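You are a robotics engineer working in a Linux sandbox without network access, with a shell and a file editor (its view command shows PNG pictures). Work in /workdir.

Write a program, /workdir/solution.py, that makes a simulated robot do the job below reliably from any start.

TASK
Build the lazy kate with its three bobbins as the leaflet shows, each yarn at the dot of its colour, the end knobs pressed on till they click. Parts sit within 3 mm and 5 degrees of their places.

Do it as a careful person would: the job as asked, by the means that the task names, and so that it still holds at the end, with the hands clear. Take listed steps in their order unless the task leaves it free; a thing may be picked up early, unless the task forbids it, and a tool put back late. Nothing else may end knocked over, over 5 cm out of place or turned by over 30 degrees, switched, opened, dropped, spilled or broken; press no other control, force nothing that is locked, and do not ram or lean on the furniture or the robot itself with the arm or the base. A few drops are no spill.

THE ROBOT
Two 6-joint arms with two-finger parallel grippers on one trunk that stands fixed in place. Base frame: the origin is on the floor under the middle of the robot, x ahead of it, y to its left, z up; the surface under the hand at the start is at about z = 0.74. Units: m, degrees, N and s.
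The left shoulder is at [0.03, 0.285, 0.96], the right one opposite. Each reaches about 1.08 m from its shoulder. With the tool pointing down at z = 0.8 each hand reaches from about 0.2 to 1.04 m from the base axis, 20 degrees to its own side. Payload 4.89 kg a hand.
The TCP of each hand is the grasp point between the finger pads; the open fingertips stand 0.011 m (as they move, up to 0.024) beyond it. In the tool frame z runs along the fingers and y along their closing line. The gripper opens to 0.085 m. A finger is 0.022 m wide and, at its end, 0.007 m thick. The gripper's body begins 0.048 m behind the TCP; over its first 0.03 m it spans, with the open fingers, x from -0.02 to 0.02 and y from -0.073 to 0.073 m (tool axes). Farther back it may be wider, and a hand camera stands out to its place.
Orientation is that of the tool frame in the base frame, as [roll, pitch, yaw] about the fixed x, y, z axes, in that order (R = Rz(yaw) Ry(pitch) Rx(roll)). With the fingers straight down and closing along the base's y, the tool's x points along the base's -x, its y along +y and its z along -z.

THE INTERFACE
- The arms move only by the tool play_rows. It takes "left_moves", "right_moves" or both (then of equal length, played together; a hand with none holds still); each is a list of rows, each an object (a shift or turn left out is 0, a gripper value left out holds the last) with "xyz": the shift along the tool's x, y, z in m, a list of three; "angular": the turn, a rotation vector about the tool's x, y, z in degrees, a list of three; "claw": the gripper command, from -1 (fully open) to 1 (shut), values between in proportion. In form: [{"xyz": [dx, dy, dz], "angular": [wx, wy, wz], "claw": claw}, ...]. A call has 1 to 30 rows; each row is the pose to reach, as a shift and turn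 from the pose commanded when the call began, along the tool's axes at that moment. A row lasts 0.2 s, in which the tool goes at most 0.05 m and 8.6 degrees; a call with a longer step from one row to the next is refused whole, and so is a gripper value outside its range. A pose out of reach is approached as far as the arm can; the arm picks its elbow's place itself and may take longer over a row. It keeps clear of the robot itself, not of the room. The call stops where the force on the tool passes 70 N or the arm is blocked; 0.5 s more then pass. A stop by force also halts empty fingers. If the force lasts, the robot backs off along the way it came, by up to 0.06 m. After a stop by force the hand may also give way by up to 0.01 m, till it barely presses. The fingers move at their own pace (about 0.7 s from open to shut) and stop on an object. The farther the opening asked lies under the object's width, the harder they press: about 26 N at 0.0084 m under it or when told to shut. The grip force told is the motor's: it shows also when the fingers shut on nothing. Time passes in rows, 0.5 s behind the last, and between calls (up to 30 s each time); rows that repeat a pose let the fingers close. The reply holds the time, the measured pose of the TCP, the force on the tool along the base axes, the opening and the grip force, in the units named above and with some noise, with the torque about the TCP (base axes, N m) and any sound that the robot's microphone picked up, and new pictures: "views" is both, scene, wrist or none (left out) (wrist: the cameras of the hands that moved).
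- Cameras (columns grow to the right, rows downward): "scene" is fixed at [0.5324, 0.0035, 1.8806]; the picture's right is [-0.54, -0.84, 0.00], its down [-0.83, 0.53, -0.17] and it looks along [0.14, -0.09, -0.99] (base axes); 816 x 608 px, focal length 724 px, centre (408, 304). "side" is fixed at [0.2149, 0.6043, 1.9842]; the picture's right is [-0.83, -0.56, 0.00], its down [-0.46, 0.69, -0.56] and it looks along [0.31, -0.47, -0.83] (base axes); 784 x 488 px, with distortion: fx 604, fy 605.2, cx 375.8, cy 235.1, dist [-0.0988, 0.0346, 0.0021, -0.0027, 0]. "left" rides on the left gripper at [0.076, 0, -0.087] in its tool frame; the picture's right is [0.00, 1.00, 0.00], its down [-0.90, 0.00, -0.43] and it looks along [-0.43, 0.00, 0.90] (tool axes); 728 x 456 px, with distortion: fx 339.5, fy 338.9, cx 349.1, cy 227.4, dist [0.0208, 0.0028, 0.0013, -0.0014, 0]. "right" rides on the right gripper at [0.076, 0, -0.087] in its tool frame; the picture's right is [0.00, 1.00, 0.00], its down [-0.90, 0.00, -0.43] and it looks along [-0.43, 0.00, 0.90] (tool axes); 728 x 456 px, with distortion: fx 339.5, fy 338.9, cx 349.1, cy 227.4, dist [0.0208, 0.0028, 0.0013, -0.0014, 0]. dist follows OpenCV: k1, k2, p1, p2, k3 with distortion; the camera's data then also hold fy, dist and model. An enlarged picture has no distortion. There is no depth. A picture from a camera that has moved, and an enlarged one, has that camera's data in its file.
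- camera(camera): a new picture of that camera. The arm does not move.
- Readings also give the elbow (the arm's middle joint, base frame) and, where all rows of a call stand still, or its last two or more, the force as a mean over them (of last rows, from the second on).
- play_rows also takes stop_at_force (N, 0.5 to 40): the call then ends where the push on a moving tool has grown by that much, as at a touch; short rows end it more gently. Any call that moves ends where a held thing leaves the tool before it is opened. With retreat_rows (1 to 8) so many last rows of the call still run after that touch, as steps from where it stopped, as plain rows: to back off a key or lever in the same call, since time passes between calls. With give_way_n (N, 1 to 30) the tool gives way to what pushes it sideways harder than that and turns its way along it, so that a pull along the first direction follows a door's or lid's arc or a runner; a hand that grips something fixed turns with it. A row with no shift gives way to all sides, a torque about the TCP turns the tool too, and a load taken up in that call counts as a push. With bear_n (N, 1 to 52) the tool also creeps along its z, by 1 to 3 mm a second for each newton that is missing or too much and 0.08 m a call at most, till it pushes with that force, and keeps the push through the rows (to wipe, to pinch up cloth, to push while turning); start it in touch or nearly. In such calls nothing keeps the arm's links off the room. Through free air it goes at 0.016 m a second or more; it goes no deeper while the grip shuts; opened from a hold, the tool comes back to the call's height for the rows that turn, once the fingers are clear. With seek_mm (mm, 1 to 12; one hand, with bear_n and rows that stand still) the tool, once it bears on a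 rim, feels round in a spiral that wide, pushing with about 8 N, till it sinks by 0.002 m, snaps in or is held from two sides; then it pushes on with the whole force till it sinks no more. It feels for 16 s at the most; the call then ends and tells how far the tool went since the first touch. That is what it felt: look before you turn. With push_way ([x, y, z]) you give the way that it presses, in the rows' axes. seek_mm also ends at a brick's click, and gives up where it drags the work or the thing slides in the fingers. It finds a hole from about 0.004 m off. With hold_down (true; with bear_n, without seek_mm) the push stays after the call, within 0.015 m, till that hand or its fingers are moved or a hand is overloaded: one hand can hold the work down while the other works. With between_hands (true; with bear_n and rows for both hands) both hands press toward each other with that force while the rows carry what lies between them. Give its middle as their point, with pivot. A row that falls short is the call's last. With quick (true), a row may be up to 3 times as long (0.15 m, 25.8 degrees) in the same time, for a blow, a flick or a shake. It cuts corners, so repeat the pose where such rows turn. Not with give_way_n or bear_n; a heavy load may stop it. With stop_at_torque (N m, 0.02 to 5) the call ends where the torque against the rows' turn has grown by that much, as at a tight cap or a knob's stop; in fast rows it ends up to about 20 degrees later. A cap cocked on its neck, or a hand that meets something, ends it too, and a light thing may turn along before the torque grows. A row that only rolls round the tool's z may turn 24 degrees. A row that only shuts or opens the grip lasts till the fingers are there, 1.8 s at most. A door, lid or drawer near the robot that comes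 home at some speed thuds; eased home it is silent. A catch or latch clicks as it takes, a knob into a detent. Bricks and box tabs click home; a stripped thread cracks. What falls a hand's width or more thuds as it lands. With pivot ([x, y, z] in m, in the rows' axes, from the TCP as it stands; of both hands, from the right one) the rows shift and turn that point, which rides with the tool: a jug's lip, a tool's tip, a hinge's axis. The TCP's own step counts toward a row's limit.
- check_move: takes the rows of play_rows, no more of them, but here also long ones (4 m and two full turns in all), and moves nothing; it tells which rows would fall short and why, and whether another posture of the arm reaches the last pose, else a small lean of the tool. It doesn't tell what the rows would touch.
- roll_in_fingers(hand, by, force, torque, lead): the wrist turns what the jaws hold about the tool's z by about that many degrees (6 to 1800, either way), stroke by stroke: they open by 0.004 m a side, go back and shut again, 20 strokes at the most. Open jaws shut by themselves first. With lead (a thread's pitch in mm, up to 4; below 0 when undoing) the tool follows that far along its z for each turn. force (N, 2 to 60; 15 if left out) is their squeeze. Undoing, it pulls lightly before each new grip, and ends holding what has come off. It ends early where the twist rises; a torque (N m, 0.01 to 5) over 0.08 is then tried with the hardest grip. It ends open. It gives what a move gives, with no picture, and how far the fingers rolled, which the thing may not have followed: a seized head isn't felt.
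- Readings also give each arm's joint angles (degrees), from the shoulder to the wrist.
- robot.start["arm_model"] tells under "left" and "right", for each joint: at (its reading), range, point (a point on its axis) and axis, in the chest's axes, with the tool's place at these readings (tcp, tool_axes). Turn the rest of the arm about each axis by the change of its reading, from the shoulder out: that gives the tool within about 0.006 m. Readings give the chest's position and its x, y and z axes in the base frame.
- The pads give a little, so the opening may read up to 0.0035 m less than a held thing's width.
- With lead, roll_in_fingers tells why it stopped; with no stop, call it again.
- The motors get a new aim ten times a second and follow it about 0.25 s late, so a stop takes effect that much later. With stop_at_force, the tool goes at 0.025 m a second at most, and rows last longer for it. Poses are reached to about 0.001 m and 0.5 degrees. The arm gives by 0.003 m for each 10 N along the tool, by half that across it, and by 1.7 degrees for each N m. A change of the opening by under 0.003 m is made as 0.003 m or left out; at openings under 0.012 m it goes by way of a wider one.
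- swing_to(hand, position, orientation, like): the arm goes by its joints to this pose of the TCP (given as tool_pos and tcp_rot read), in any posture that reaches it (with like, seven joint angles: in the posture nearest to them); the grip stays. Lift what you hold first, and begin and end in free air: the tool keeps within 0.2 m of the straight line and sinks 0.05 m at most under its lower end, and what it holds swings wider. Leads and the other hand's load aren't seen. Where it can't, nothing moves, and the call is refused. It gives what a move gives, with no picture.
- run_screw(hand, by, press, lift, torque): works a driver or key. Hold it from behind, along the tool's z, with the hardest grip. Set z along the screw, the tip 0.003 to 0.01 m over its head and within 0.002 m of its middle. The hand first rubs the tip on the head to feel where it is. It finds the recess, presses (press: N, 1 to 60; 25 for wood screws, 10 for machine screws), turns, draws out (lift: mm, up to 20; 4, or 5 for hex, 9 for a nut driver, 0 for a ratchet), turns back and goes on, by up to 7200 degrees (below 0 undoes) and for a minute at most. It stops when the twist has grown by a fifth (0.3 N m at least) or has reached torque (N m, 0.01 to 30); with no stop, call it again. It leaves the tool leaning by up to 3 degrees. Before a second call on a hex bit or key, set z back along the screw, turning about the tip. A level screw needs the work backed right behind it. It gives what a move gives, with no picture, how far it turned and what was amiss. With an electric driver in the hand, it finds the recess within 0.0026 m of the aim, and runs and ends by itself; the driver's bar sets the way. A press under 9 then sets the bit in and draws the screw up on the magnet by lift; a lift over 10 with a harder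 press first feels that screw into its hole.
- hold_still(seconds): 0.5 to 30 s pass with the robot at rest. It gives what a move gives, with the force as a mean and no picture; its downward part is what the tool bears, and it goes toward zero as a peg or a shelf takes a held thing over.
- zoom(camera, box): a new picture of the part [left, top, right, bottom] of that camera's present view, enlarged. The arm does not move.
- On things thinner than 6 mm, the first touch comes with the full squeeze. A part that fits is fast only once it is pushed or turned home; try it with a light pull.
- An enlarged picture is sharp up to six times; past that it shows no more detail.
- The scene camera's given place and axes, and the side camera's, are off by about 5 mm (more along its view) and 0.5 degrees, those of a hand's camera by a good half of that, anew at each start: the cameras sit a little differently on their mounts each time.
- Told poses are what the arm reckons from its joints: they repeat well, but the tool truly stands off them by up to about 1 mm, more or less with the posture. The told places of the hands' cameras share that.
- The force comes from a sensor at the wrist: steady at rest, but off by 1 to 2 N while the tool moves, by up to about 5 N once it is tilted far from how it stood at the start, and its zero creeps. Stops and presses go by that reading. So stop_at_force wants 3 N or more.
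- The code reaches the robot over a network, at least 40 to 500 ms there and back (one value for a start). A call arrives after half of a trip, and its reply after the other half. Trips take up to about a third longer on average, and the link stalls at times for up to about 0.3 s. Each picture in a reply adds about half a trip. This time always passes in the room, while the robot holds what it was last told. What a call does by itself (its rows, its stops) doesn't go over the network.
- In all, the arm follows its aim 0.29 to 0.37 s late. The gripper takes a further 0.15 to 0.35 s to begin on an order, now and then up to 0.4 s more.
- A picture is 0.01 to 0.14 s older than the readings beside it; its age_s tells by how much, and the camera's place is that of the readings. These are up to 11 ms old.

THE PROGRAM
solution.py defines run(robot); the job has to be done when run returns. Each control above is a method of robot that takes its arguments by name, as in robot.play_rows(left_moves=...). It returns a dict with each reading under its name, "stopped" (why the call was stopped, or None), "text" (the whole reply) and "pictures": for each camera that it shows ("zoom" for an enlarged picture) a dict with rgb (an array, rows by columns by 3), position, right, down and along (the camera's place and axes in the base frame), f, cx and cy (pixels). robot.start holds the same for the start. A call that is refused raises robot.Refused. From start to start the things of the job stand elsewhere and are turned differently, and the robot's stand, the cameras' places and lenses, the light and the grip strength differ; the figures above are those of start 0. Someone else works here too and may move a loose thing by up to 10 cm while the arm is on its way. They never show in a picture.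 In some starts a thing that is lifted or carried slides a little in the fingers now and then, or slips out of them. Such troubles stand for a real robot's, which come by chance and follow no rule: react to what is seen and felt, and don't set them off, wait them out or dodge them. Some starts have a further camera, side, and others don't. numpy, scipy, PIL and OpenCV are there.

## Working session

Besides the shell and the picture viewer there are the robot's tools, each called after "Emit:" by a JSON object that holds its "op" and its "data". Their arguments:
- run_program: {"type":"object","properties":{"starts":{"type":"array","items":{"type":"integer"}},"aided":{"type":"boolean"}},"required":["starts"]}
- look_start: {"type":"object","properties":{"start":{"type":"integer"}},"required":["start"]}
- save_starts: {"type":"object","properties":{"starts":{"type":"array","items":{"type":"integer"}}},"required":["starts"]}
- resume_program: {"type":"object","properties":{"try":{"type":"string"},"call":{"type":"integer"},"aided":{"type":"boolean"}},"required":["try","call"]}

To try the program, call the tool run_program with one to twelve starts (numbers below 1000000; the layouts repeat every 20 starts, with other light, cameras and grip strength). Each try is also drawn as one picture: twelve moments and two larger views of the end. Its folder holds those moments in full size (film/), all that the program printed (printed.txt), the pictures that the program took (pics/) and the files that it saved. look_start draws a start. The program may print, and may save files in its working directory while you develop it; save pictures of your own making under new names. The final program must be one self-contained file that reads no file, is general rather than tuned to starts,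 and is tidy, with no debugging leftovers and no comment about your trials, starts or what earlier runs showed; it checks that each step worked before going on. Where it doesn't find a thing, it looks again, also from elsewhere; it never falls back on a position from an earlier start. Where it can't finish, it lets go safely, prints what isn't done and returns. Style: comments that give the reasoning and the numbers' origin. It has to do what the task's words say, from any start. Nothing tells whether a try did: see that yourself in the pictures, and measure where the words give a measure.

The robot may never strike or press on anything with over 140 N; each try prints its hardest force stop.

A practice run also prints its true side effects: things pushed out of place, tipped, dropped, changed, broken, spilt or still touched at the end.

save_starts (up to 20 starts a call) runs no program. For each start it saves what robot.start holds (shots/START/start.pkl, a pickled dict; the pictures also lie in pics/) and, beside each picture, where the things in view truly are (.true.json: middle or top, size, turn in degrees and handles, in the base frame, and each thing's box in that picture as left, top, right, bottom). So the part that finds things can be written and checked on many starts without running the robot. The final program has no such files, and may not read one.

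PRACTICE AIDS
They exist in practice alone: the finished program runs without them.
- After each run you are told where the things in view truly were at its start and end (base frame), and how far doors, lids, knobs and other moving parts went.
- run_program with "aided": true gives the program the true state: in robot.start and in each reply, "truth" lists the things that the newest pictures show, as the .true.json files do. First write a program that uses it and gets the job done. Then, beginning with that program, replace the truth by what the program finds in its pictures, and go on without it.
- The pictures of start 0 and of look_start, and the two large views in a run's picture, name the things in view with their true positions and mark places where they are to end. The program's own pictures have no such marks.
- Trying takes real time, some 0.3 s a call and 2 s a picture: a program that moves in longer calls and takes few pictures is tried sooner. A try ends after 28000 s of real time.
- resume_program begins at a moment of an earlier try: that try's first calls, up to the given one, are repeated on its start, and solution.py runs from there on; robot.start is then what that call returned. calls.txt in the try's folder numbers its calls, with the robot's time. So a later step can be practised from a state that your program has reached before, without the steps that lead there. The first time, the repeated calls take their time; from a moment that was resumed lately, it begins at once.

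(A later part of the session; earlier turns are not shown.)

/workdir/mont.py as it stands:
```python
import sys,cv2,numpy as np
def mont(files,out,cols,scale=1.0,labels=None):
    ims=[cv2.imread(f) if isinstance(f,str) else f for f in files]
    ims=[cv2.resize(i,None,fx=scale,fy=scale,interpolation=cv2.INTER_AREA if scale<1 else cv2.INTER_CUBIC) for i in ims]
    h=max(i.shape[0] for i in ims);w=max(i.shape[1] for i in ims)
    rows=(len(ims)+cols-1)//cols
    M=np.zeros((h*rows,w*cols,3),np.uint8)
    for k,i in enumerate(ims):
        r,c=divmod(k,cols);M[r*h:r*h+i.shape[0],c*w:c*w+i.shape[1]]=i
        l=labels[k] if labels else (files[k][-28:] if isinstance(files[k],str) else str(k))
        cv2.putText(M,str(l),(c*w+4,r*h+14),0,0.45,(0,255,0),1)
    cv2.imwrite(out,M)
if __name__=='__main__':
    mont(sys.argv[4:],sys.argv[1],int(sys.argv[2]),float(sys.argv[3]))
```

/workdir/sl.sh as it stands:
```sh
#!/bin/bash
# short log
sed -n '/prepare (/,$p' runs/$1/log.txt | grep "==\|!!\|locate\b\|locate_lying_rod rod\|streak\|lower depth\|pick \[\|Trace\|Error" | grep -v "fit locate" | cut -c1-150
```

View /workdir/m.png

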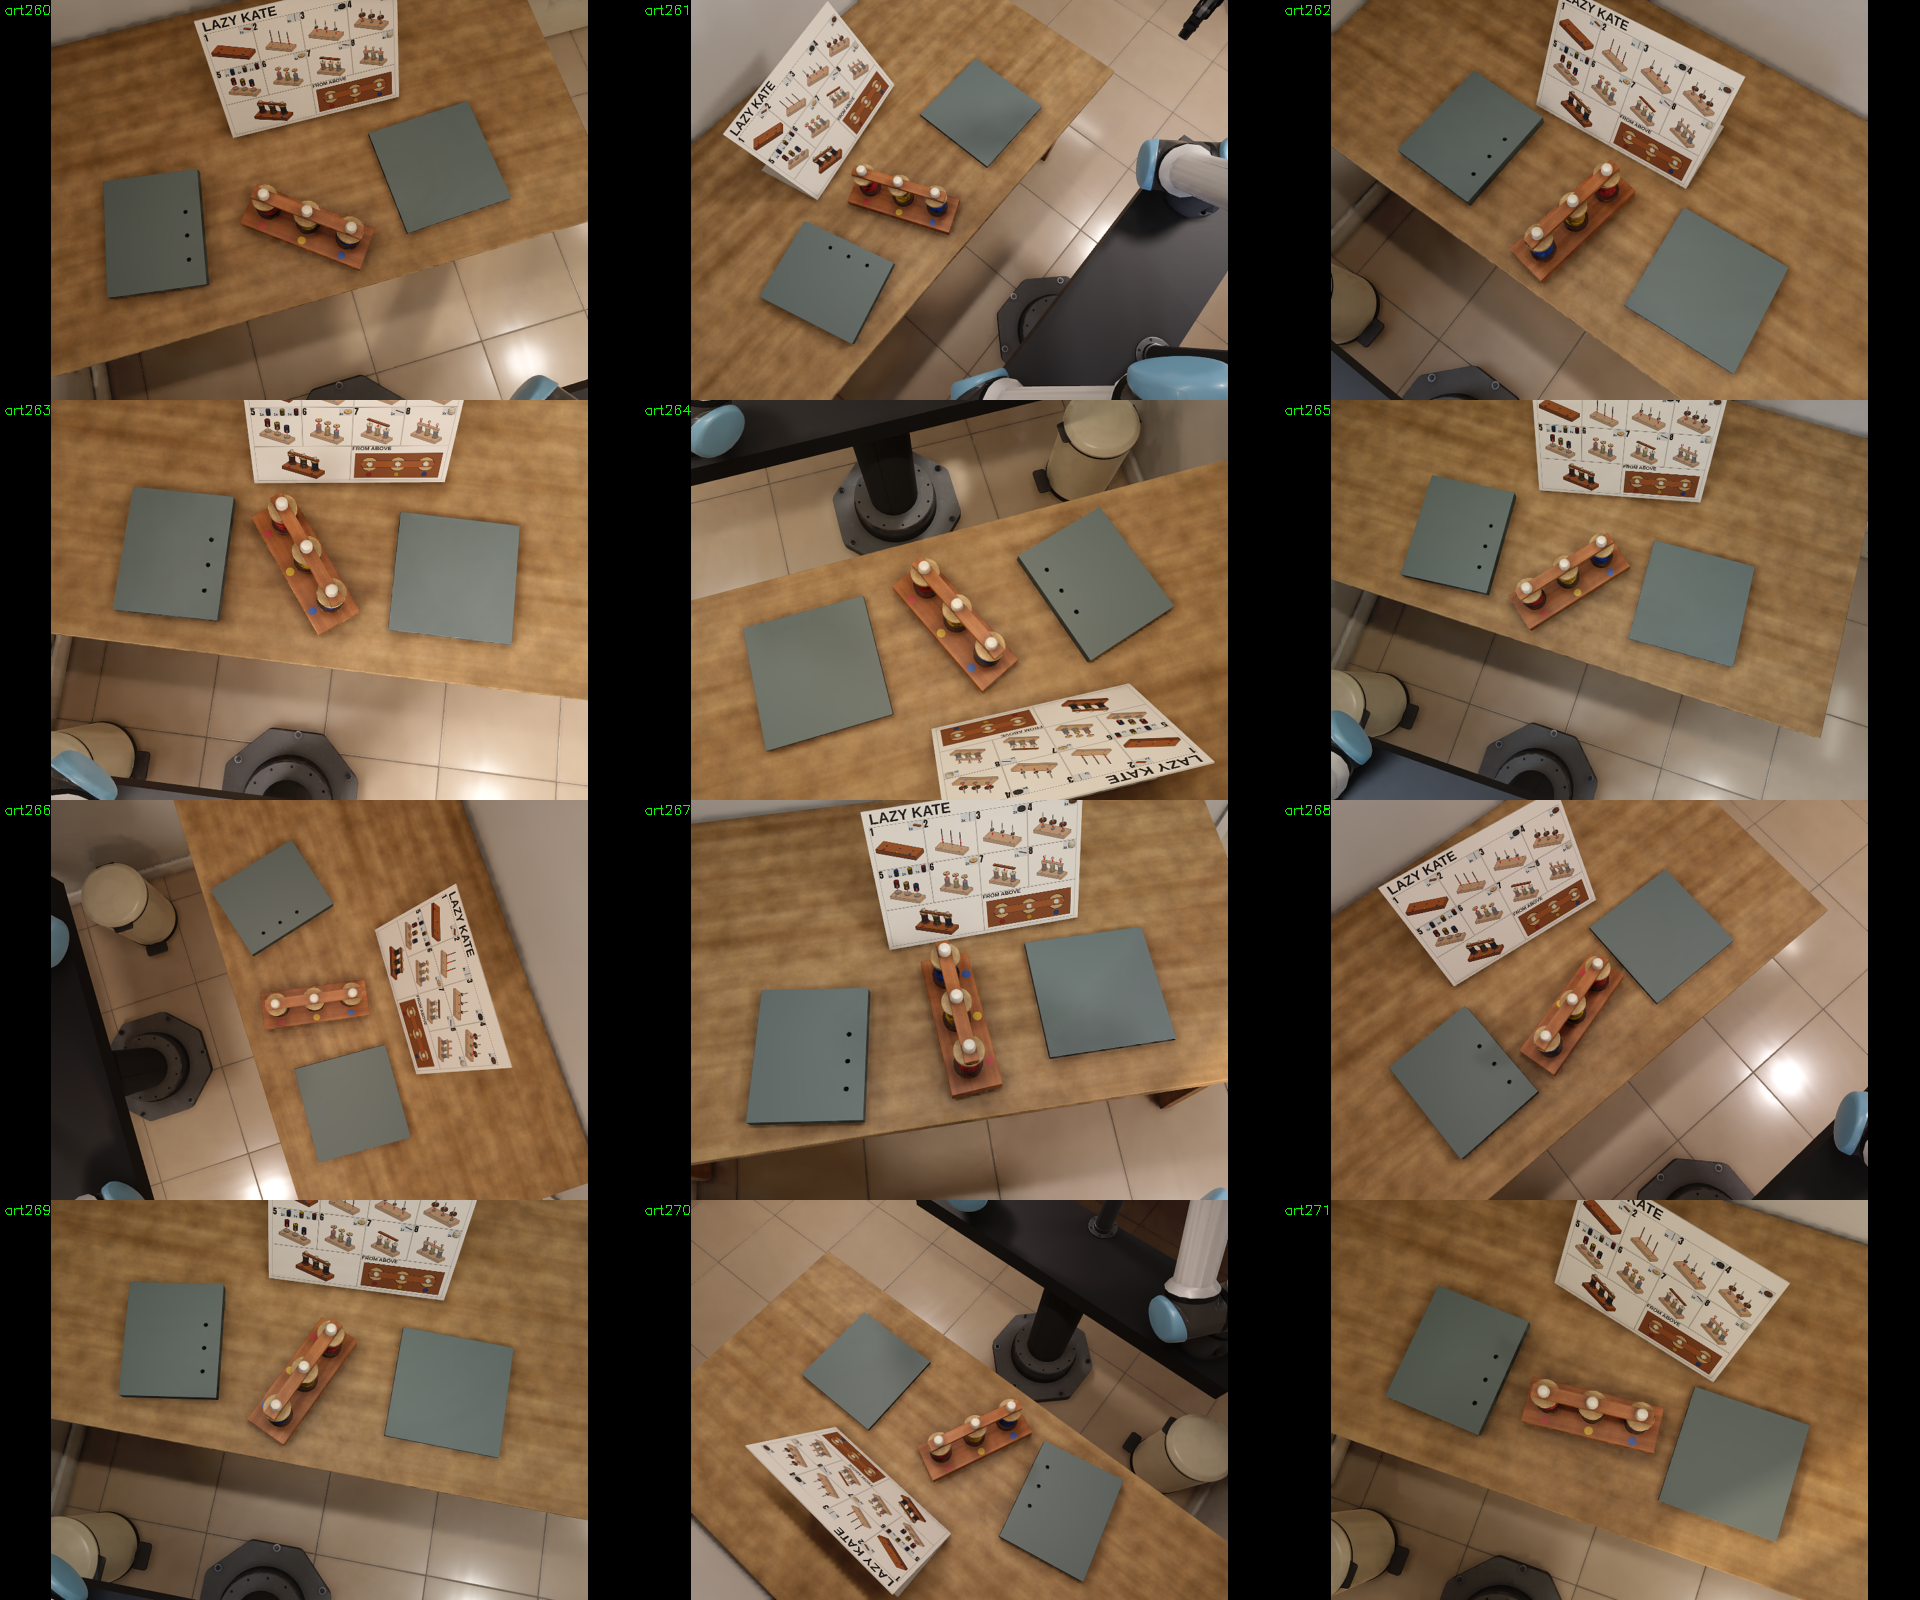

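```bash
cd /workdir && for s in 242 244 252; do echo "=== $s"; ./sl.sh 033_start$s | grep -v "^   [lr] " | tail -32; done
```

```text
=== 242
    locate whorl [ 0.6503 -0.3158  0.7595] axis [ 0. -0.  1.]
    pick [0.7 0.  7.9] [ 0.1 -0. ]
!! DROP whorl 8 10 [ 0.6978 -0.0515  0.9619]
!! add dropped whorl
== add ['whorl', 1]
    locate whorl [ 0.5952 -0.4615  0.7583] axis [0. 0. 1.]
    locate whorl [ 0.5951 -0.4616  0.759 ] axis [0. 0. 1.]
    pick [-0.1  0.   7.3] [-0.2  0. ]
    lower depth 65.1 of 65.0 off [-0.3 -0.2]
== add ['whorl', 2]
!! pick no whorl is to be seen
!! add no whorl is to be seen
== add ['whorl', 2]
!! pick no whorl is to be seen
!! add no whorl is to be seen
== add ['whorl', 2]
!! pick no whorl is to be seen
!! add no whorl is to be seen
== add ['whorl', 2]
    locate whorl [ 0.6931 -0.0794  0.784 ] axis [ 0.1  -0.1   0.99]
!! pick there is no room for the fingers at the whorl
!! add there is no room for the fingers at the whorl
== add ['whorl', 2]
!! pick no whorl is to be seen
!! add no whorl is to be seen
== add ['whorl', 2]
!! pick no whorl is to be seen
!! add no whorl is to be seen
== add ['whorl', 2]
    locate whorl [ 0.6941 -0.0804  0.7791] axis [ 0. -0.  1.]
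!! pick there is no room for the fingers at the whorl
!! add there is no room for the fingers at the whorl
=== 244
!! DROP red core 5 11 [ 0.6797 -0.152   1.0059]
!! add dropped red core
== add ['red core', 0]
    locate red core [ 0.7094 -0.2346  0.7716] axis [-0.48  0.87  0.  ]
    locate red core [ 0.7095 -0.2345  0.7718] axis [-0.48  0.88  0.01]
!! pick there is no room for the fingers at the red core
!! add there is no room for the fingers at the red core
== add ['red core', 0]
    locate red core [ 0.7095 -0.2347  0.7714] axis [-0.48  0.88  0.  ]
    locate red core [ 0.7096 -0.2348  0.7718] axis [-0.48  0.88  0.  ]
!! pick there is no room for the fingers at the red core
!! add there is no room for the fingers at the red core
== add ['red core', 0]
    locate red core [ 0.7094 -0.2345  0.7716] axis [-0.49  0.87  0.  ]
    locate red core [ 0.7095 -0.2345  0.7716] axis [-0.48  0.88  0.  ]
!! pick there is no room for the fingers at the red core
!! add there is no room for the fingers at the red core
== add ['red core', 0]
    locate red core [ 0.7093 -0.2345  0.7716] axis [-0.48  0.88  0.  ]
    locate red core [ 0.7095 -0.2345  0.7717] axis [-0.48  0.88 -0.  ]
!! pick there is no room for the fingers at the red core
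!! add there is no room for the fingers at the red core
== add ['red core', 0]
    locate red core [ 0.7096 -0.2345  0.7715] axis [-0.48  0.88  0.  ]
    locate red core [ 0.7096 -0.2346  0.7718] axis [-0.48  0.88  0.  ]
!! pick there is no room for the fingers at the red core
!! add there is no room for the fingers at the red core
== add ['red core', 0]
    locate red core [ 0.7093 -0.2345  0.7716] axis [-0.49  0.87 -0.  ]
    locate red core [ 0.7094 -0.2346  0.7719] axis [-0.48  0.88 -0.  ]
!! pick there is no room for the fingers at the red core
!! add there is no room for the fingers at the red core
=== 252
!! add dropped flange
== add ['flange', 1]
    locate flange [ 0.6572 -0.3179  0.7568] axis [ 0. -0.  1.]
    locate flange [ 0.6572 -0.3179  0.7561] axis [-0.  0.  1.]
    pick [ 0.2 -0.  12.3] [-0.1  0. ]
    lower depth 37.6 of 39.0 off [-0.7  0.1]
== add ['flange', 2]
    locate flange [ 0.5543 -0.0549  0.7775] axis [-0. -0.  1.]
!! pick there is no room for the hand over the flange
!! add there is no room for the hand over the flange
== add ['flange', 2]
!! locate the flange is not where it was
!! pick the flange is not where it was
!! add the flange is not where it was
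== add ['flange', 2]
!! locate the flange is not where it was
!! pick the flange is not where it was
!! add the flange is not where it was
== add ['flange', 2]
!! pick the flange is out of reach
!! add the flange is out of reach
== add ['flange', 2]
    locate flange [ 0.5546 -0.0547  0.7777] axis [-0. -0.  1.]
!! pick there is no room for the hand over the flange
!! add there is no room for the hand over the flange
== add ['flange', 2]
!! pick the flange is out of reach
!! add the flange is out of reach
== add ['flange', 2]
    locate flange [ 0.5543 -0.0547  0.7776] axis [-0. -0.  1.]
!! pick there is no room for the hand over the flange
!! add there is no room for the hand over the flange
```

```bash
cd /workdir && python - <<'E'
import glob,cv2
from mont import mont
ims=[];L=[]
for s in (241,242,244,249,252):
    ims.append(sorted(glob.glob(f'runs/033_start{s}/pics/*_scene.png'))[-1]);L.append(s)
mont(ims,'m.png',2,1.0,L)
E
```

```text
(no output)
```

View /workdir/m.png

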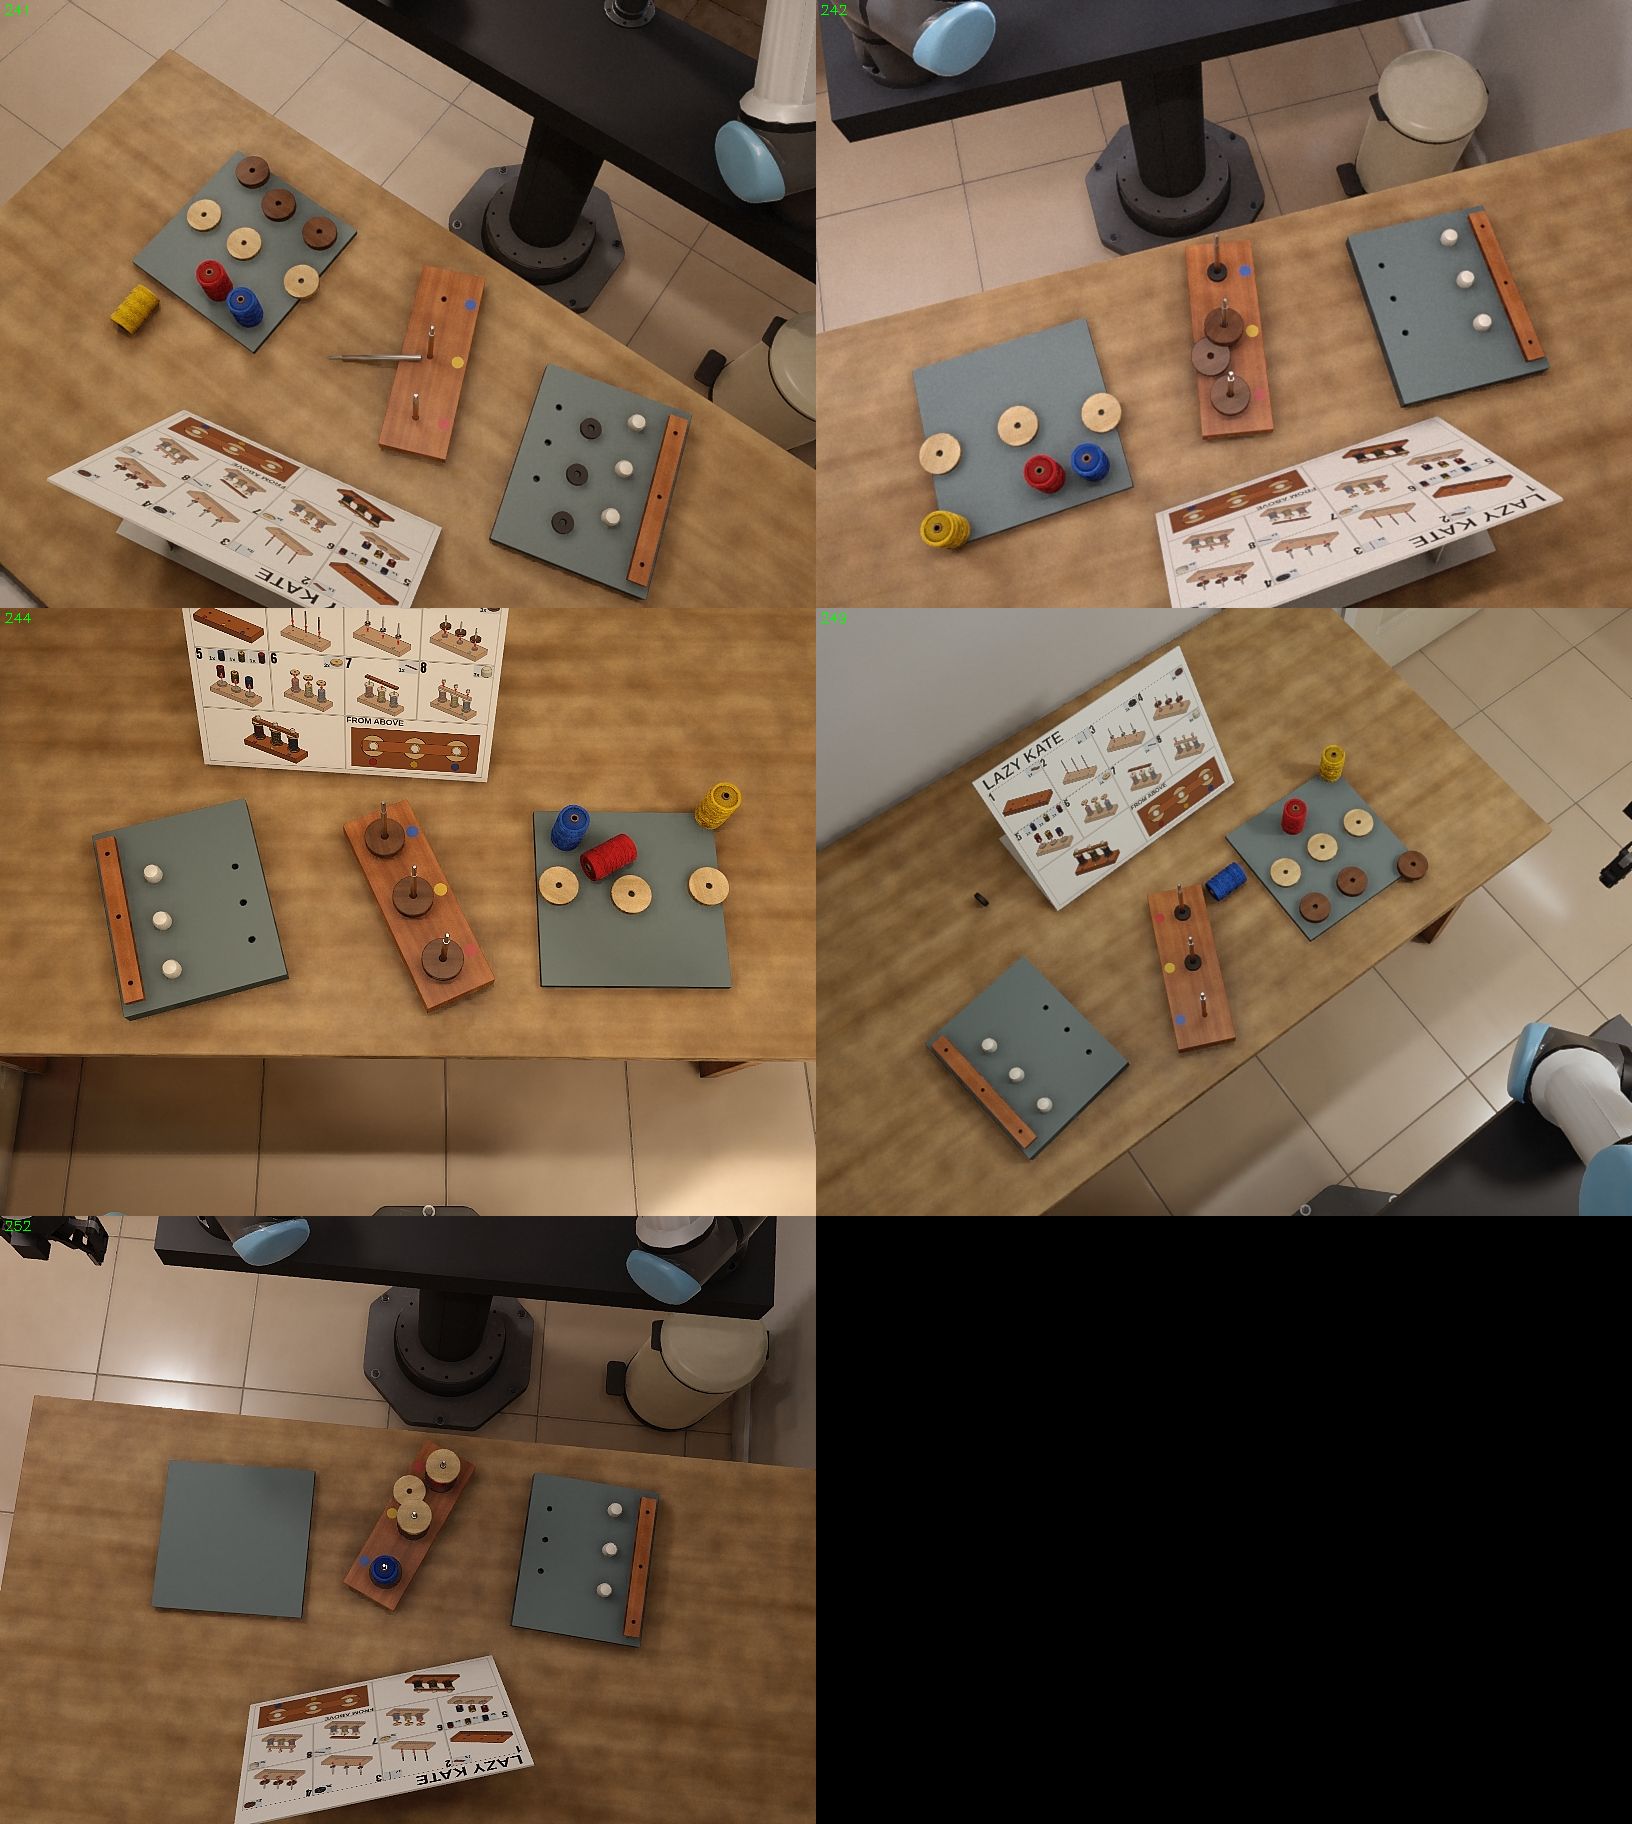

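```bash
cd /workdir && grep -n "look_round\|out of reach\|options\|DROP" runs/033_start252/log.txt | tail -42 | sed 's/base \[.*thin tray[^|]*|//' | cut -c1-330
```

```text
462:    options right yaw -0 lean 0 rating 0.0 gap 1000.0
467:!! DROP flange 5 13 [ 0.6579 -0.3071  0.9619]
470:    look_round  flange [ 0.655 -0.321  0.757] 0.57 | flange [ 0.554 -0.056  0.777] 0.45 | bar [0.649 0.349 0.774] 0.45 | knob [0.694 0.29  0.779] 0.51 | knob [0.554 0.301 0.779] 0.49 | knob [0.625 0.296 0.779] 0.47 | table [0.   0.   0.72] 1.00 | leaflet [ 0.956 -0.071  0.869] 1.00
478:    options left yaw -20 lean 15 rating 3.3 gap 110.2
479:    options right yaw -0 lean 0 rating 0.0 gap 107.9
480:    options right yaw -0 lean 0 rating 0.0 gap 107.9
485:    options right yaw -0 lean 0 rating 0.0 gap 104.6
490:    options right yaw -0 lean 0 rating 0.0 gap 104.5
508:    options left yaw -20 lean 0 rating 19.7 gap -2.4
509:    options right yaw -20 lean 0 rating 19.7 gap -2.4
510:    options right yaw -20 lean 0 rating 19.7 gap -2.4
516:    options right yaw -20 lean 0 rating 19.6 gap -2.3
520:    look_round  flange [ 0.554 -0.056  0.777] 0.30 | bar [0.649 0.349 0.774] 0.45 | knob [0.694 0.29  0.779] 0.52 | knob [0.554 0.301 0.779] 0.49 | knob [0.625 0.296 0.779] 0.47 | flange [ 0.524 -0.07   0.769] 0.30 | table [0.   0.   0.72] 1.00 | leaflet [ 0.956 -0.071  0.869] 1.00
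522:    options left yaw -102 lean 70 rating 23.6 gap -0.2
523:    options right yaw -102 lean 70 rating 23.6 gap -0.2
524:    options right yaw -102 lean 70 rating 23.6 gap -0.2
536:    look_round  flange [ 0.554 -0.056  0.777] 0.30 | bar [0.649 0.349 0.774] 0.45 | knob [0.694 0.29  0.779] 0.51 | knob [0.554 0.301 0.779] 0.49 | knob [0.625 0.296 0.779] 0.47 | flange [ 0.557 -0.085  0.769] 0.30 | table [0.   0.   0.72] 1.00 | leaflet [ 0.956 -0.071  0.869] 1.00
538:    options left yaw -102 lean 70 rating 10.7 gap 3.2
539:    options right yaw -102 lean 70 rating 10.7 gap 3.2
540:    options right yaw -102 lean 70 rating 10.7 gap 3.2
566:    look_round  flange [ 0.554 -0.056  0.777] 0.30 | bar [0.649 0.349 0.774] 0.45 | knob [0.694 0.29  0.779] 0.51 | knob [0.554 0.301 0.779] 0.49 | knob [0.625 0.296 0.779] 0.47 | flange [ 0.794 -0.252  0.769] 0.29 | table [0.   0.   0.72] 1.00 | leaflet [ 0.956 -0.071  0.869] 1.00
568:    options left yaw -55 lean 72 rating 206.3 gap -9.6
569:    options right yaw -2 lean 70 rating 118.4 gap -16.7
570:    options right yaw -2 lean 70 rating 118.4 gap -16.7
571:!! pick the flange is out of reach
572:!! add the flange is out of reach
574:    look_round  flange [ 0.554 -0.056  0.777] 0.30 | bar [0.649 0.349 0.774] 0.45 | knob [0.694 0.29  0.779] 0.51 | knob [0.554 0.301 0.779] 0.50 | knob [0.625 0.296 0.779] 0.47 | table [0.   0.   0.72] 1.00 | leaflet [ 0.956 -0.071  0.869] 1.00
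576:    options left yaw -20 lean 0 rating 20.0 gap -2.6
577:    options right yaw -20 lean 0 rating 20.0 gap -2.6
578:    options right yaw -20 lean 0 rating 20.0 gap -2.6
584:    options right yaw -20 lean 0 rating 19.7 gap -2.4
591:    look_round  flange [ 0.554 -0.056  0.777] 0.30 | bar [0.649 0.349 0.774] 0.46 | knob [0.694 0.29  0.779] 0.51 | knob [0.554 0.301 0.779] 0.50 | knob [0.625 0.296 0.779] 0.47 | flange [ 0.794 -0.252  0.769] 0.30 | table [0.   0.   0.72] 1.00 | leaflet [ 0.956 -0.071  0.869] 1.00
593:    options left yaw -55 lean 72 rating 207.8 gap -9.6
594:    options right yaw -2 lean 70 rating 118.9 gap -16.7
595:    options right yaw -2 lean 70 rating 118.9 gap -16.7
596:!! pick the flange is out of reach
597:!! add the flange is out of reach
616:    look_round  flange [ 0.554 -0.056  0.777] 0.30 | bar [0.649 0.349 0.774] 0.45 | knob [0.694 0.29  0.779] 0.51 | knob [0.555 0.301 0.779] 0.50 | knob [0.625 0.296 0.779] 0.47 | flange [ 0.794 -0.252  0.769] 0.30 | table [0.   0.   0.72] 1.00 | leaflet [ 0.956 -0.071  0.869] 1.00
618:    options left yaw -20 lean 0 rating 20.5 gap -2.8
619:    options right yaw -20 lean 0 rating 20.5 gap -2.8
620:    options right yaw -20 lean 0 rating 20.5 gap -2.8
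626:    options right yaw -20 lean 0 rating 20.6 gap -2.9
```

```bash
cd /workdir && sed -n '/DROP rod/,$p' runs/033_start241/log.txt | grep -v "options\|look \| fly " | sed 's/base \[.*thin tray[^|]*|//' | cut -c1-220 | head -60
```

```text
!! DROP rod 7 9 [0.6376 0.0914 1.0639]
!! add dropped rod
    look_round  rod [0.681 0.021 0.744] 0.47 L | rod [0.586 0.445 0.822] -0.01 | rod [0.64  0.459 0.822] 0.00 | rod [0.693 0.473 0.822] -0.03 | rod [0.693 0.318 0.822] 0.16 | rod [0.64  0.304 0.822] 0.33 | rod [0.587 0.2
== add ['rod', 1]
    fit confirm 0.08 [0.636  0.0898 0.9062] d [-1.7 -1.6  2.9] lean [-0.4 -0.2] n1 0.1s
    fit confirm 0.07 [0.6371 0.09   0.902 ] d [-0.6 -1.4 -1.3] lean [-0.4 -0.2] n1 0.1s
   r 126.3 locate_lying_rod [0.7371 0.0616 0.9539] e [ 0.4 -0.   0.1] [-0.1 -0.1 -0. ] F [-0.8, 0.2, 1.0] w 0.0204  
    streak [[0.7259, -0.0429, 0.7443], [0.6449, 0.0749, 0.7443]] [0.83 1.51]
   r 128.7 locate_lying_rod [ 0.6238 -0.0207  0.9539] e [-0.1 -0.7  0.3] [-0.1 -0.1 -0.1] F [-0.9, 0.3, 1.4] w 0.0204  
    streak [[0.7189, -0.0206, 0.7443], [0.6639, 0.0873, 0.7443]] [0.59 0.79]
!! locate_lying_rod the rod is not where it was
!! pick the rod is not where it was
!! add the rod is not where it was
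    fit sight_base 0.66 [0.6382 0.0908 0.7723] d [ 0.6 -0.6  0. ] lean [-0.  0.] n3 0.1s
    look_round  rod [0.681 0.021 0.744] 0.47 L | rod [0.587 0.445 0.822] -0.01 | rod [0.64  0.459 0.822] -0.01 | rod [0.693 0.473 0.822] -0.03 | rod [0.693 0.318 0.822] 0.15 | rod [0.64  0.304 0.822] 0.32 | rod [0.587 0.
== add ['rod', 1]
    fit locate 0.47 [0.6401 0.3028 0.8982] d [ 0.1 -1.1 -0.2] lean [-0.3 -0.2] n2 0.2s
    locate rod [0.6401 0.3028 0.8222] axis [-0. -0.  1.]
   l 150.1 hover_over [0.6401 0.3028 0.934 ] e [-0.1 -0.4 -0.1] [-0.1 -0.2 -0.1] F [-0.3, 0.2, 0.5] w 0.0204  
   l 153.5 pick [0.6401 0.3028 0.8701] e [ 0.3 -0.4  0.4] [-0.1 -0.2 -0.1] F [-0.5, -0.2, 0.5] w 0.0204 {'stop_at_force': 8} 
   l 155.4 pick [0.6402 0.3026 0.8703] e [ 0.1 -0.2  0.3] [ 0.  -0.1  0.4] F [-0.4, 0.2, 0.2] w 0.0082 {'opening': 0} 
    pick [ -0.    0.  -27.6] [-0.1 -0. ]
    fit gauge_rod 0.49 [0.6385 0.0911 0.9784] d [-0.2  0.2 -0.8] lean [0.3 0.1] n1 0.1s
    gauge_rod [  0.    0.3 -26.8]
    fit sight_base 0.63 [0.6381 0.0909 0.7723] d [-0.2  0.1 -0. ] lean [-0.  0.] n3 0.1s
   l 162.0 poise [0.6383 0.0907 0.9096] e [ 0.6  0.2 -0.1] [ 0.1 -0.2 -0.1] F [-0.2, 0.2, 0.2] w 0.0082  
   l 163.3 line_up [0.6381 0.0907 0.9075] e [-0.2 -0.7 -0.5] [ 0.2 -0.2 -0.1] F [-0.3, -0.3, -0.4] w 0.0082  
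   l 167.6 lower [0.638  0.0904 0.8599] e [ 0.4 -0.1 15.5] [ 0.  -0.2 -0.1] F [0.3, -0.2, 0.9] w 0.0082 {'stop_at_force': 7} ["stopped in row 18 (left hand): the force on the tool changed by as much as was asked; the com
    lower depth 22.2 of 38.0 off [-0.5  0.2]
   l 170.2 release [0.6384 0.0903 0.954 ] e [0.3 1.  0.3] [-0.2  0.4  0. ] F [-0.1, -0.7, -0.6] w 0.0197 {'opening': np.float64(0.02)} 
    fit confirm 0.41 [0.6387 0.0909 0.901 ] d [ 0.6 -0.  -2.3] lean [-0. -0.] n1 0.1s
== add ['rod', 2]
   r 180.9 locate_lying_rod [0.7552 0.0372 0.9533] e [ 0.5  0.  -1.7] [ 0.1  0.1 -0.1] F [0.8, -0.4, 1.2] w 0.0204  
    streak [[0.7259, -0.0429, 0.7443], [0.6166, 0.1161, 0.7443]] [1.29 0.05]
   r 183.3 locate_lying_rod [ 0.6419 -0.0451  0.9533] e [-0.2 -1.  -0.7] [ 0.1  0.  -0.1] F [-0.4, 0.5, 1.0] w 0.0204  
    streak [[0.7198, -0.0235, 0.7443], [0.6608, 0.0924, 0.7443]] [1.3  1.26]
    locate_lying_rod rod [0.6807 0.034  0.7813] axis [-0.51  0.82  0.26]
   r 186.3 hover_over [ 0.7089 -0.0109  0.8394] e [ 0.9 -0.8  0. ] [-0.2 -0.   0.3] F [0.3, 0.6, 1.5] w 0.0204  
   r 189.3 pick [ 0.7089 -0.0109  0.7882] e [ 0.8 -0.9  0.2] [-0.3 -0.1  0.3] F [-0.4, 0.7, 1.1] w 0.0204 {'stop_at_force': 8} 
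   r 191.0 pick [ 0.7092 -0.0113  0.7883] e [ 0.5 -0.5  0.1] [-0.2 -0.  -0.3] F [-0.1, 0.9, 1.4] w 0.0 {'opening': 0} 
   r 192.8 pick [ 0.7094 -0.0115  0.7883] e [ 0.3 -0.3  0.1] [-0.1 -0.  -0.2] F [-0.1, 0.9, 1.4] w 0.0201 {'opening': np.float64(0.02)} 
!! pick the fingers did not close on the rod
!! add the fingers did not close on the rod
    look_round  rod [0.681 0.021 0.744] 0.47 L | washer [0.724 0.38  0.773] 0.60 | washer [0.656 0.361 0.773] 0.59 | washer [0.589 0.342 0.773] 0.56 | whorl [ 0.573 -0.177  0.759] 0.41 | whorl [ 0.552 -0.339  0.759] 0.41
== add ['rod', 2]
   r 208.6 locate_lying_rod [0.7547 0.0374 0.954 ] e [-0.4 -0.3 -0. ] [ 0.1 -0.   0.2] F [-0.3, -0.6, 1.2] w 0.0201  
    streak [[0.7269, -0.0435, 0.7443], [0.617, 0.1164, 0.7443]] [1.   0.11]
   r 211.0 locate_lying_rod [ 0.6415 -0.0449  0.954 ] e [-0.2 -0.1  0.5] [ 0.1 -0.1  0.2] F [-0.1, 0.7, 1.0] w 0.0201  
    streak [[0.7193, -0.0237, 0.7443], [0.6603, 0.0921, 0.7443]] [1.13 1.15]
    locate_lying_rod rod [0.6807 0.0337 0.7805] axis [-0.51  0.81  0.27]
   r 214.1 hover_over [ 0.709  -0.0111  0.8388] e [ 0.1 -0.3  0.2] [ 0.1  0.1 -0.4] F [-0.6, 0.2, 1.2] w 0.0201  
   r 217.1 pick [ 0.709  -0.0111  0.7873] e [ 0.4 -0.1 -0.3] [ 0.1  0.1 -0.4] F [-0.1, 0.6, 1.6] w 0.0201 {'stop_at_force': 8} 
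   r 218.8 pick [ 0.7092 -0.0111  0.7872] e [ 0.2 -0.1 -0.2] [ 0.1 -0.1  0.3] F [0.1, 0.4, 1.8] w 0.0 {'opening': 0} 
   r 220.4 pick [ 0.7093 -0.0112  0.7871] e [ 0.1 -0.  -0.1] [ 0.1 -0.   0.2] F [-0.1, 0.3, 1.6] w 0.0201 {'opening': np.float64(0.02)} 
!! pick the fingers did not close on the rod
!! add the fingers did not close on the rod
    fit sight_base 0.63 [0.6381 0.0907 0.7723] d [ 0.  -0.2  0. ] lean [0. 0.] n3 0.1s
    look_round  rod [0.681 0.021 0.744] 0.47 L | washer [0.724 0.38  0.773] 0.60 | washer [0.656 0.361 0.773] 0.59 | washer [0.589 0.342 0.773] 0.56 | whorl [ 0.573 -0.177  0.759] 0.40 | whorl [ 0.552 -0.339  0.759] 0.39
== add ['rod', 2]
   r 245.6 locate_lying_rod [0.7546 0.0375 0.9536] e [-0.7 -0.3 -0.8] [-0.1  0.1  0.1] F [-0.7, 0.0, 0.8] w 0.0201  
```

```bash
cd /workdir && cat src/c_view.py; cat x9.py t_b.py
```

```text
# ------------------------------------------------------------------ seeing

class View:
    """A picture with its camera. mount corrects the told camera pose."""

    def __init__(self, picture, mount=Pose()):
        self.rgb = np.ascontiguousarray(picture["rgb"], np.float32)
        axes = np.array([picture["right"], picture["down"], picture["along"]], float).T
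        self.told = Pose(picture["position"], Rotation.from_matrix(axes).as_matrix())
        self.camera = self.told * mount
        self.focal = np.array([picture["f"], picture.get("fy", picture["f"])], float)
        self.centre = np.array([picture["cx"], picture["cy"]], float) - 0.5     # told from the first pixel's corner
        self.dist = picture.get("dist")
        self.size = np.array(self.rgb.shape[1::-1])
        self.blockers = []      # (shape, pose) of what may hide the thing looked at
        self._blurred = {}

    def project(self, points, camera=None):
        camera = camera or self.camera
        q = (np.asarray(points, float) - camera.p) @ camera.R
        depth = np.maximum(q[..., 2], 1e-3)
        x, y = np.clip(q[..., 0] / depth, -2, 2), np.clip(q[..., 1] / depth, -2, 2)
        if self.dist is not None:
            k1, k2, p1, p2, k3 = self.dist
            r = x * x + y * y
            gain = 1 + r * (k1 + r * (k2 + r * k3))
            x, y = x * gain + 2 * p1 * x * y + p2 * (r + 2 * x * x), y * gain + p1 * (r + 2 * y * y) + 2 * p2 * x * y
        return np.stack([x, y], -1) * self.focal + self.centre

    def contains(self, pixels, margin=3):
        return np.all((pixels >= margin) & (pixels <= self.size - 1 - margin), axis=-1)

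    def pixel_size(self, point):
        return float((point - self.camera.p) @ self.camera.axis / self.focal[0])

    def at_height(self, point, z):
        """Where the line of sight through point (or each of several) meets the level z."""
        ray = point - self.camera.p
        return self.camera.p + ray * (z - self.camera.p[2]) / ray[..., 2:]

    def hidden(self, points, blockers=None):
        """Whether a blocker (taken as its enclosing box) lies between the camera and each point."""
        hidden = np.zeros(points.shape[:-1], bool)
        for shape, pose in self.blockers if blockers is None else blockers:
            back = pose.inverse()
            eye = back(self.camera.p) - shape.middle
            rays = back(points) - shape.middle - eye + 1e-12
            a, b = (-shape.half - eye) / rays, (shape.half - eye) / rays
            enter, leave = np.minimum(a, b).max(-1), np.maximum(a, b).min(-1)
            hidden |= (enter < leave) & (enter < 1) & (leave > 0)
        return hidden

    def change_since(self, before):
        """The picture divided by an earlier one from the same place, so that only what has changed has edges."""
        change = copy.copy(self)
        change.rgb, change._blurred = 125 * (self.rgb + DARK) / (before.rgb + DARK) - DARK, {}
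        return change

    def blurred(self, sigma):
        if sigma not in self._blurred:
            self._blurred = {sigma: cv2.GaussianBlur(self.rgb, (0, 0), sigma) + DARK}       # only the last is kept
        return self._blurred[sigma]

    @staticmethod
    def sample(image, pixels):
        flat = np.asarray(pixels, np.float32).reshape(-1, 2)
        padded = np.pad(flat, ((0, -len(flat) % 1024), (0, 0))).reshape(-1, 1024, 2)
        values = cv2.remap(image, padded, None, cv2.INTER_LINEAR, borderMode=cv2.BORDER_REPLICATE)
        return values.reshape(-1, *image.shape[2:])[:len(flat)].reshape(*pixels.shape[:-1], *image.shape[2:])

    def edges_of(self, shape, pose):
        """The shape's visible edge points (own axes), their pixels and their normals in the picture."""
        points, tangents = shape.outline(pose.inverse()(self.camera.p), self.pixel_size(pose.p) < FINE_PIXEL)
        pixels = self.project(pose(points))
        along = unit(self.project(pose(points + tangents * 1e-4)) - pixels)
        keep = self.contains(pixels) & ~self.hidden(pose(points))
        return points[keep], pixels[keep], along[keep][:, ::-1] * [1, -1]

    def scores(self, shape, pose, shifts, sigma):
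        """How well the picture's edges follow the outline (0 to 1), for each shift of the pose."""
        points, _, normals = self.edges_of(shape, pose)
        if len(points) < 8:
            return np.zeros(len(shifts))
        thin = slice(None, None, 1 + len(points) // 160)
        points, normals = points[thin], normals[thin]
        image, scores = self.blurred(sigma), []
        for first in range(0, len(shifts), 256):        # in batches, to keep the arrays small
            pixels = self.project(pose(points) + shifts[first:first + 256, None])
            across, along = [np.linalg.norm(np.log(self.sample(image, pixels + way) / self.sample(image, pixels - way)), axis=-1)
                             for way in (sigma * normals, sigma * normals[:, ::-1] * [1, -1])]
            # Texture and crossing edges change the picture along the outline too, and so earn nothing.
            scores.append(np.mean((across - along) / (across + along + EDGE_STEP) * self.contains(pixels), axis=1))
        return np.concatenate(scores)

    def match(self, shape, pose, reach, sigma):
        """For each outline point the nearest clear edge within reach pixels across it, with a weight."""
        points, pixels, normals = self.edges_of(shape, pose)
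        if len(points) == 0:
            return points, pixels, normals, np.zeros(0)
        offsets = np.arange(-reach - 1.5, reach + 1.6, 0.5)
        line = pixels[:, None] + offsets[:, None] * normals[:, None]
        side = normals[:, None, ::-1] * [1, -1]
        profile = sum(self.sample(self.blurred(sigma), line + side * k * sigma) for k in (-1.5, 0, 1.5)) / 3
        profile /= profile.mean(axis=1, keepdims=True)      # an edge counts alike in light and shade
        slope = np.linalg.norm(profile[:, 4:] - profile[:, :-4], axis=-1) * sigma
        left, middle, right = slope[:, :-2], slope[:, 1:-1], slope[:, 2:]
        offsets = offsets[3:-3]
        clear = (middle >= left) & (middle > right)
        strength = clear * middle ** 2 / (middle ** 2 + EDGE_STEP ** 2)
        best = np.arange(len(points)), np.argmax(strength * np.exp(-(offsets / reach) ** 2), axis=1)
        fine = 0.25 * (left[best] - right[best]) / np.minimum(left[best] - 2 * middle[best] + right[best], -1e-9)
        return points, pixels + (offsets[best[1]] + np.clip(fine, -0.5, 0.5))[:, None] * normals, normals, strength[best]


DARK = 25               # added to a picture, so that grain in the dark is no large relative change
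EDGE_STEP = 0.08        # a relative change of colour well above the grain: about 5 % in each channel
FINE_PIXEL = 0.22 * MM  # with pixels under this, both edges of a 0.8 mm chamfer show apart


def grid(span, step, axes=((1, 0, 0), (0, 1, 0))):
    """All shifts up to span (one for all, or one for each axis) along the axes."""
    ticks = [np.arange(-int(s / step), int(s / step) + 1) * step for s in np.broadcast_to(span, len(axes))]
    return np.stack(np.meshgrid(*ticks), -1).reshape(-1, len(axes)) @ np.array(axes, float)


def search(views, shape, poses, shifts, step):
    """The best of the poses under the best of the shifts, which lie step apart; and its score."""
    best = None
    for pose in poses:
        score = np.mean([view.scores(shape, pose, shifts, round(max(0.7, 0.6 * step / view.pixel_size(pose.p)), 1))
                         for view in views], axis=0)
        if best is None or score.max() > best[1]:
            best = pose.shifted(shifts[score.argmax()]), float(score.max())
    return best


def misfit(view, matches, pose, camera=None):
    points, pixels, normals, _ = matches
    return np.sum((view.project(pose(points), camera) - pixels) * normals, axis=1)


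def refine(views, shape, pose, doubt, reaches=(4, 3, 2, 1.5, 1.5), prior=None):
    """Fit the outline to the edges. doubt: how far (3 x m, 3 x degrees) the prior pose may be off.

    Returns the pose and the share of its outline that lies on edges."""
    prior = prior or pose
    doubt = np.array(doubt, float) * np.repeat([1, np.radians(1)], 3) + 1e-7
    share = 0.0
    for reach in reaches:
        matches = [view.match(shape, pose, reach, max(0.7, reach / 4)) for view in views]
        clear = np.concatenate([m[3] for m in matches])
        if len(clear) < 8:
            return pose, 0.0

        def errors(trial):
            return np.concatenate([misfit(view, m, trial) for view, m in zip(views, matches)])

        for _ in range(3):
            error = errors(pose)
            slopes = np.stack([(errors(pose.nudged(d * 1e-5)) - error) / 1e-5 for d in np.eye(6)], 1) * doubt
            # Neighbouring points err together, so each counts as if it were good to 2 pixels only.
            weight = clear / (1 + (3 * error / reach) ** 2) / 2 ** 2
            off = prior.offset_to(pose) / doubt
            pose = pose.nudged(-doubt * np.linalg.solve(slopes.T * weight @ slopes + np.eye(6), slopes.T @ (weight * error) + off))
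        pixel = np.concatenate([np.full(len(m[3]), view.pixel_size(pose.p)) for view, m in zip(views, matches)])
        share = float(np.mean(clear * (abs(errors(pose)) < np.maximum(1, 0.25 * MM / pixel))))
    return pose, share


def agreement(views, shape, pose):
    """The outline's score in the view that bears it out least, on a scale (0.25 mm) that is alike for all fits."""
    return float(min(view.scores(shape, pose, np.zeros((1, 3)), round(max(0.8, 0.25 * MM / view.pixel_size(pose.p)), 1))[0]
                     for view in views))


def fit(views, shape, poses, shifts, step, doubt):
    """Search, then refine. Returns the pose and its agreement with the pictures."""
    pose, _ = search(views, shape, poses, shifts, step)
    reach = max(3, 1.2 * step / min(view.pixel_size(pose.p) for view in views))
    pose, _ = refine(views, shape, pose, doubt, np.geomspace(reach, 1.5, 5).round(1))
    return pose, agreement(views, shape, pose)


def tint_of(rgb):
    """Log red/green, log blue/green and log brightness."""
    log = np.log(rgb + 6)       # lifted, so that grain in the dark is no colour
    return np.stack([log[..., 0] - log[..., 1], log[..., 2] - log[..., 1], log.mean(-1)], -1)


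def streak(view, rod):
    """A lying rod's two ends, seen on the level of its guessed middle, and how thick each of them looks.

    Its flanks mirror the ground, so it has no outline to fit. But its back differs from what lies 6 mm to either side."""
    lengthwise, sideways, best = np.arange(-115, 116) * MM, np.arange(-60, 61) * MM / 2, None
    for by in np.arange(-9, 9.1, 0.5):
        along, across, _ = turn(UP, heading(rod.pose.axis) + by).T
        points = rod.middle + lengthwise[:, None, None] * along + sideways[:, None] * across
        strip = tint_of(view.sample(view.blurred(1), view.project(points))) * [1, 1, 0.4]      # shade counts less than colour
        ridge = np.maximum(0, np.sum((strip[:, 12:-12] - strip[:, :-24]) * (strip[:, 12:-12] - strip[:, 24:]), axis=-1))
        # The rod is the run along which a narrow band gains the most over a middling value.
        gain = np.cumsum(cv2.blur(ridge / (ridge + EDGE_STEP ** 2), (7, 1)) - 0.4, axis=0)
        run = gain - np.minimum.accumulate(gain)
        if best is None or run.max() > best[0]:
            last, column = np.unravel_index(run.argmax(), run.shape)
            first = gain[:last + 1, column].argmin()
            best = run.max(), points[[first, last], column + 12], strip[first:last, column:column + 25]
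    _, ends, strip = best
    if len(strip) < 100:
        raise Setback("the rod is not where it was")

    def thickness(rows):
        """Across the thin end, the shaft's pattern shows at three quarters of its width."""
        end, shaft, ticks = np.median(rows[10:22], axis=0), np.median(rows[30:42], axis=0), np.arange(-12, 13)
        thin, thick = [min(np.sum(np.diff(end.T - [np.interp(ticks / scale + shift, ticks, channel) for channel in shaft.T]) ** 2)
                           for shift in np.arange(-1.5, 1.6, 0.25)) for scale in (0.75, 1)]
        return np.log(thin / thick)

    return ends, [thickness(strip), thickness(strip[::-1])]
CASES={411.8:('023_start160',1),666.8:('023_start161',1),79.2:('023_start164',3),576.6:('023_start165',2),614.3:('023_start167',1),812.2:('023_start162',1)}
import re,glob,json
def _resume_build(self):
    now=self.robot.start['time'];RUN,MORE=next(v for k,v in CASES.items() if abs(k-now)<3)
    adds=[];t=0
    for l in open(f'/workdir/runs/{RUN}/log.txt'):
        m=re.match(r'   [lr] ([\d.]+) ',l)
        if m and float(m.group(1))>now+0.2: break
        if l.startswith('== add'):
            a=tuple(eval(l[7:]))
            if a not in adds: adds.append(a)
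    self.persist(self.prepare)
    f=sorted(glob.glob(f'/workdir/runs/{RUN}/pics/*_scene.png'))[2];d=json.load(open(f[:-3]+'json'));d['rgb']=cv2.imread(f)[:,:,::-1]
    self.untouched=View(d,self.scene_mount)
    for name,place in adds[:-1]:
        self.table.built[name,place]=Pose(PLACES[place]+TOPS[name.split()[-1]]*UP)
    self.look_round(1,adds[-1][0])
    todo=[adds[-1]]+[p for k in TOPS for p in self.parts(k) if p not in adds]
    for name,place in todo[:MORE]:
        self.persist(self.add,name,place)
        if name=='knob': self.persist(self.press,name,place)
Job.build=_resume_build
FAVOURED_YAWS=(0,0,30,-30)
from lk import *
def setup(run):
    log=open(f'runs/{run}/log.txt').read()
    m=re.findall(r'calibrate \(.*array\(\[([^\]]*)\]\), (-?[\d.]+)\)',log)[-1]
    base=Pose([float(x) for x in m[0].split(',')],turn(UP,float(m[1])))
    fs=sorted(glob.glob(f'runs/{run}/pics/*_scene.png'))
    t=Table();t.base=base;t.level=base.p[2]-BASE.height
    v=View(loadpic(fs[2]));seen,score=fit([v],BASE,[base],grid(24*MM,2*MM),2*MM,[10*MM,10*MM,15*MM,0.5,0.5,1])
    v.camera=base*seen.inverse()*v.camera;mount=v.told.inverse()*v.camera
    t.survey(Chart(v))
    return t,mount,fs
def propped(self,view,name):
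    shape,found=SHAPES[name],[]
    for board,side,tilt in itertools.product(self.trays+self.kate()[:1],range(4),np.radians(range(35,90,5))):
        edge=board.pose*Pose(board.shape.middle,turn(UP,90*side))
        out=min(board.shape.height/np.tan(tilt),shape.width*np.cos(tilt))-shape.radius*np.cos(tilt)+shape.height/2*np.sin(tilt)
        if out>0:
            pose=resting(shape,edge.R@turn([0,1,0],np.degrees(tilt)),edge([board.shape.half[side%2]+out,0,0]),self.level)
            step=view.pixel_size(pose.p)
            found.append(Thing(name,*search([view],shape,[pose],grid([2*step,board.shape.half[1-side%2]],step,edge.R.T[:2]),step)))
    found.sort(key=lambda t:-t.score);kept=[]
    for t in found:
        if all(np.linalg.norm(t.middle-k.middle)>0.03 for k in kept): kept.append(t)
    return kept[:3]
if __name__=='__main__':
  for s,name,p in ((160,'whorl',(0.717,-0.043,0.767)),(161,'flange',(0.596,0.016,0.767)),(165,'flange',(0.623,-0.019,0.765))):
    t,mount,fs=setup(f'023_start{s}')
    for f in (fs[2],fs[-2],fs[-1]):
        for nm in (name,'washer'):
            t0=time.time();r=propped(t,View(loadpic(f),mount),nm)
            print(s,f[-13:],nm,[(((k.middle-p)*1000).round(0).tolist(),round(angle_between(k.pose.axis,UP)),round(k.score,2)) for k in r],round(time.time()-t0,1))
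```

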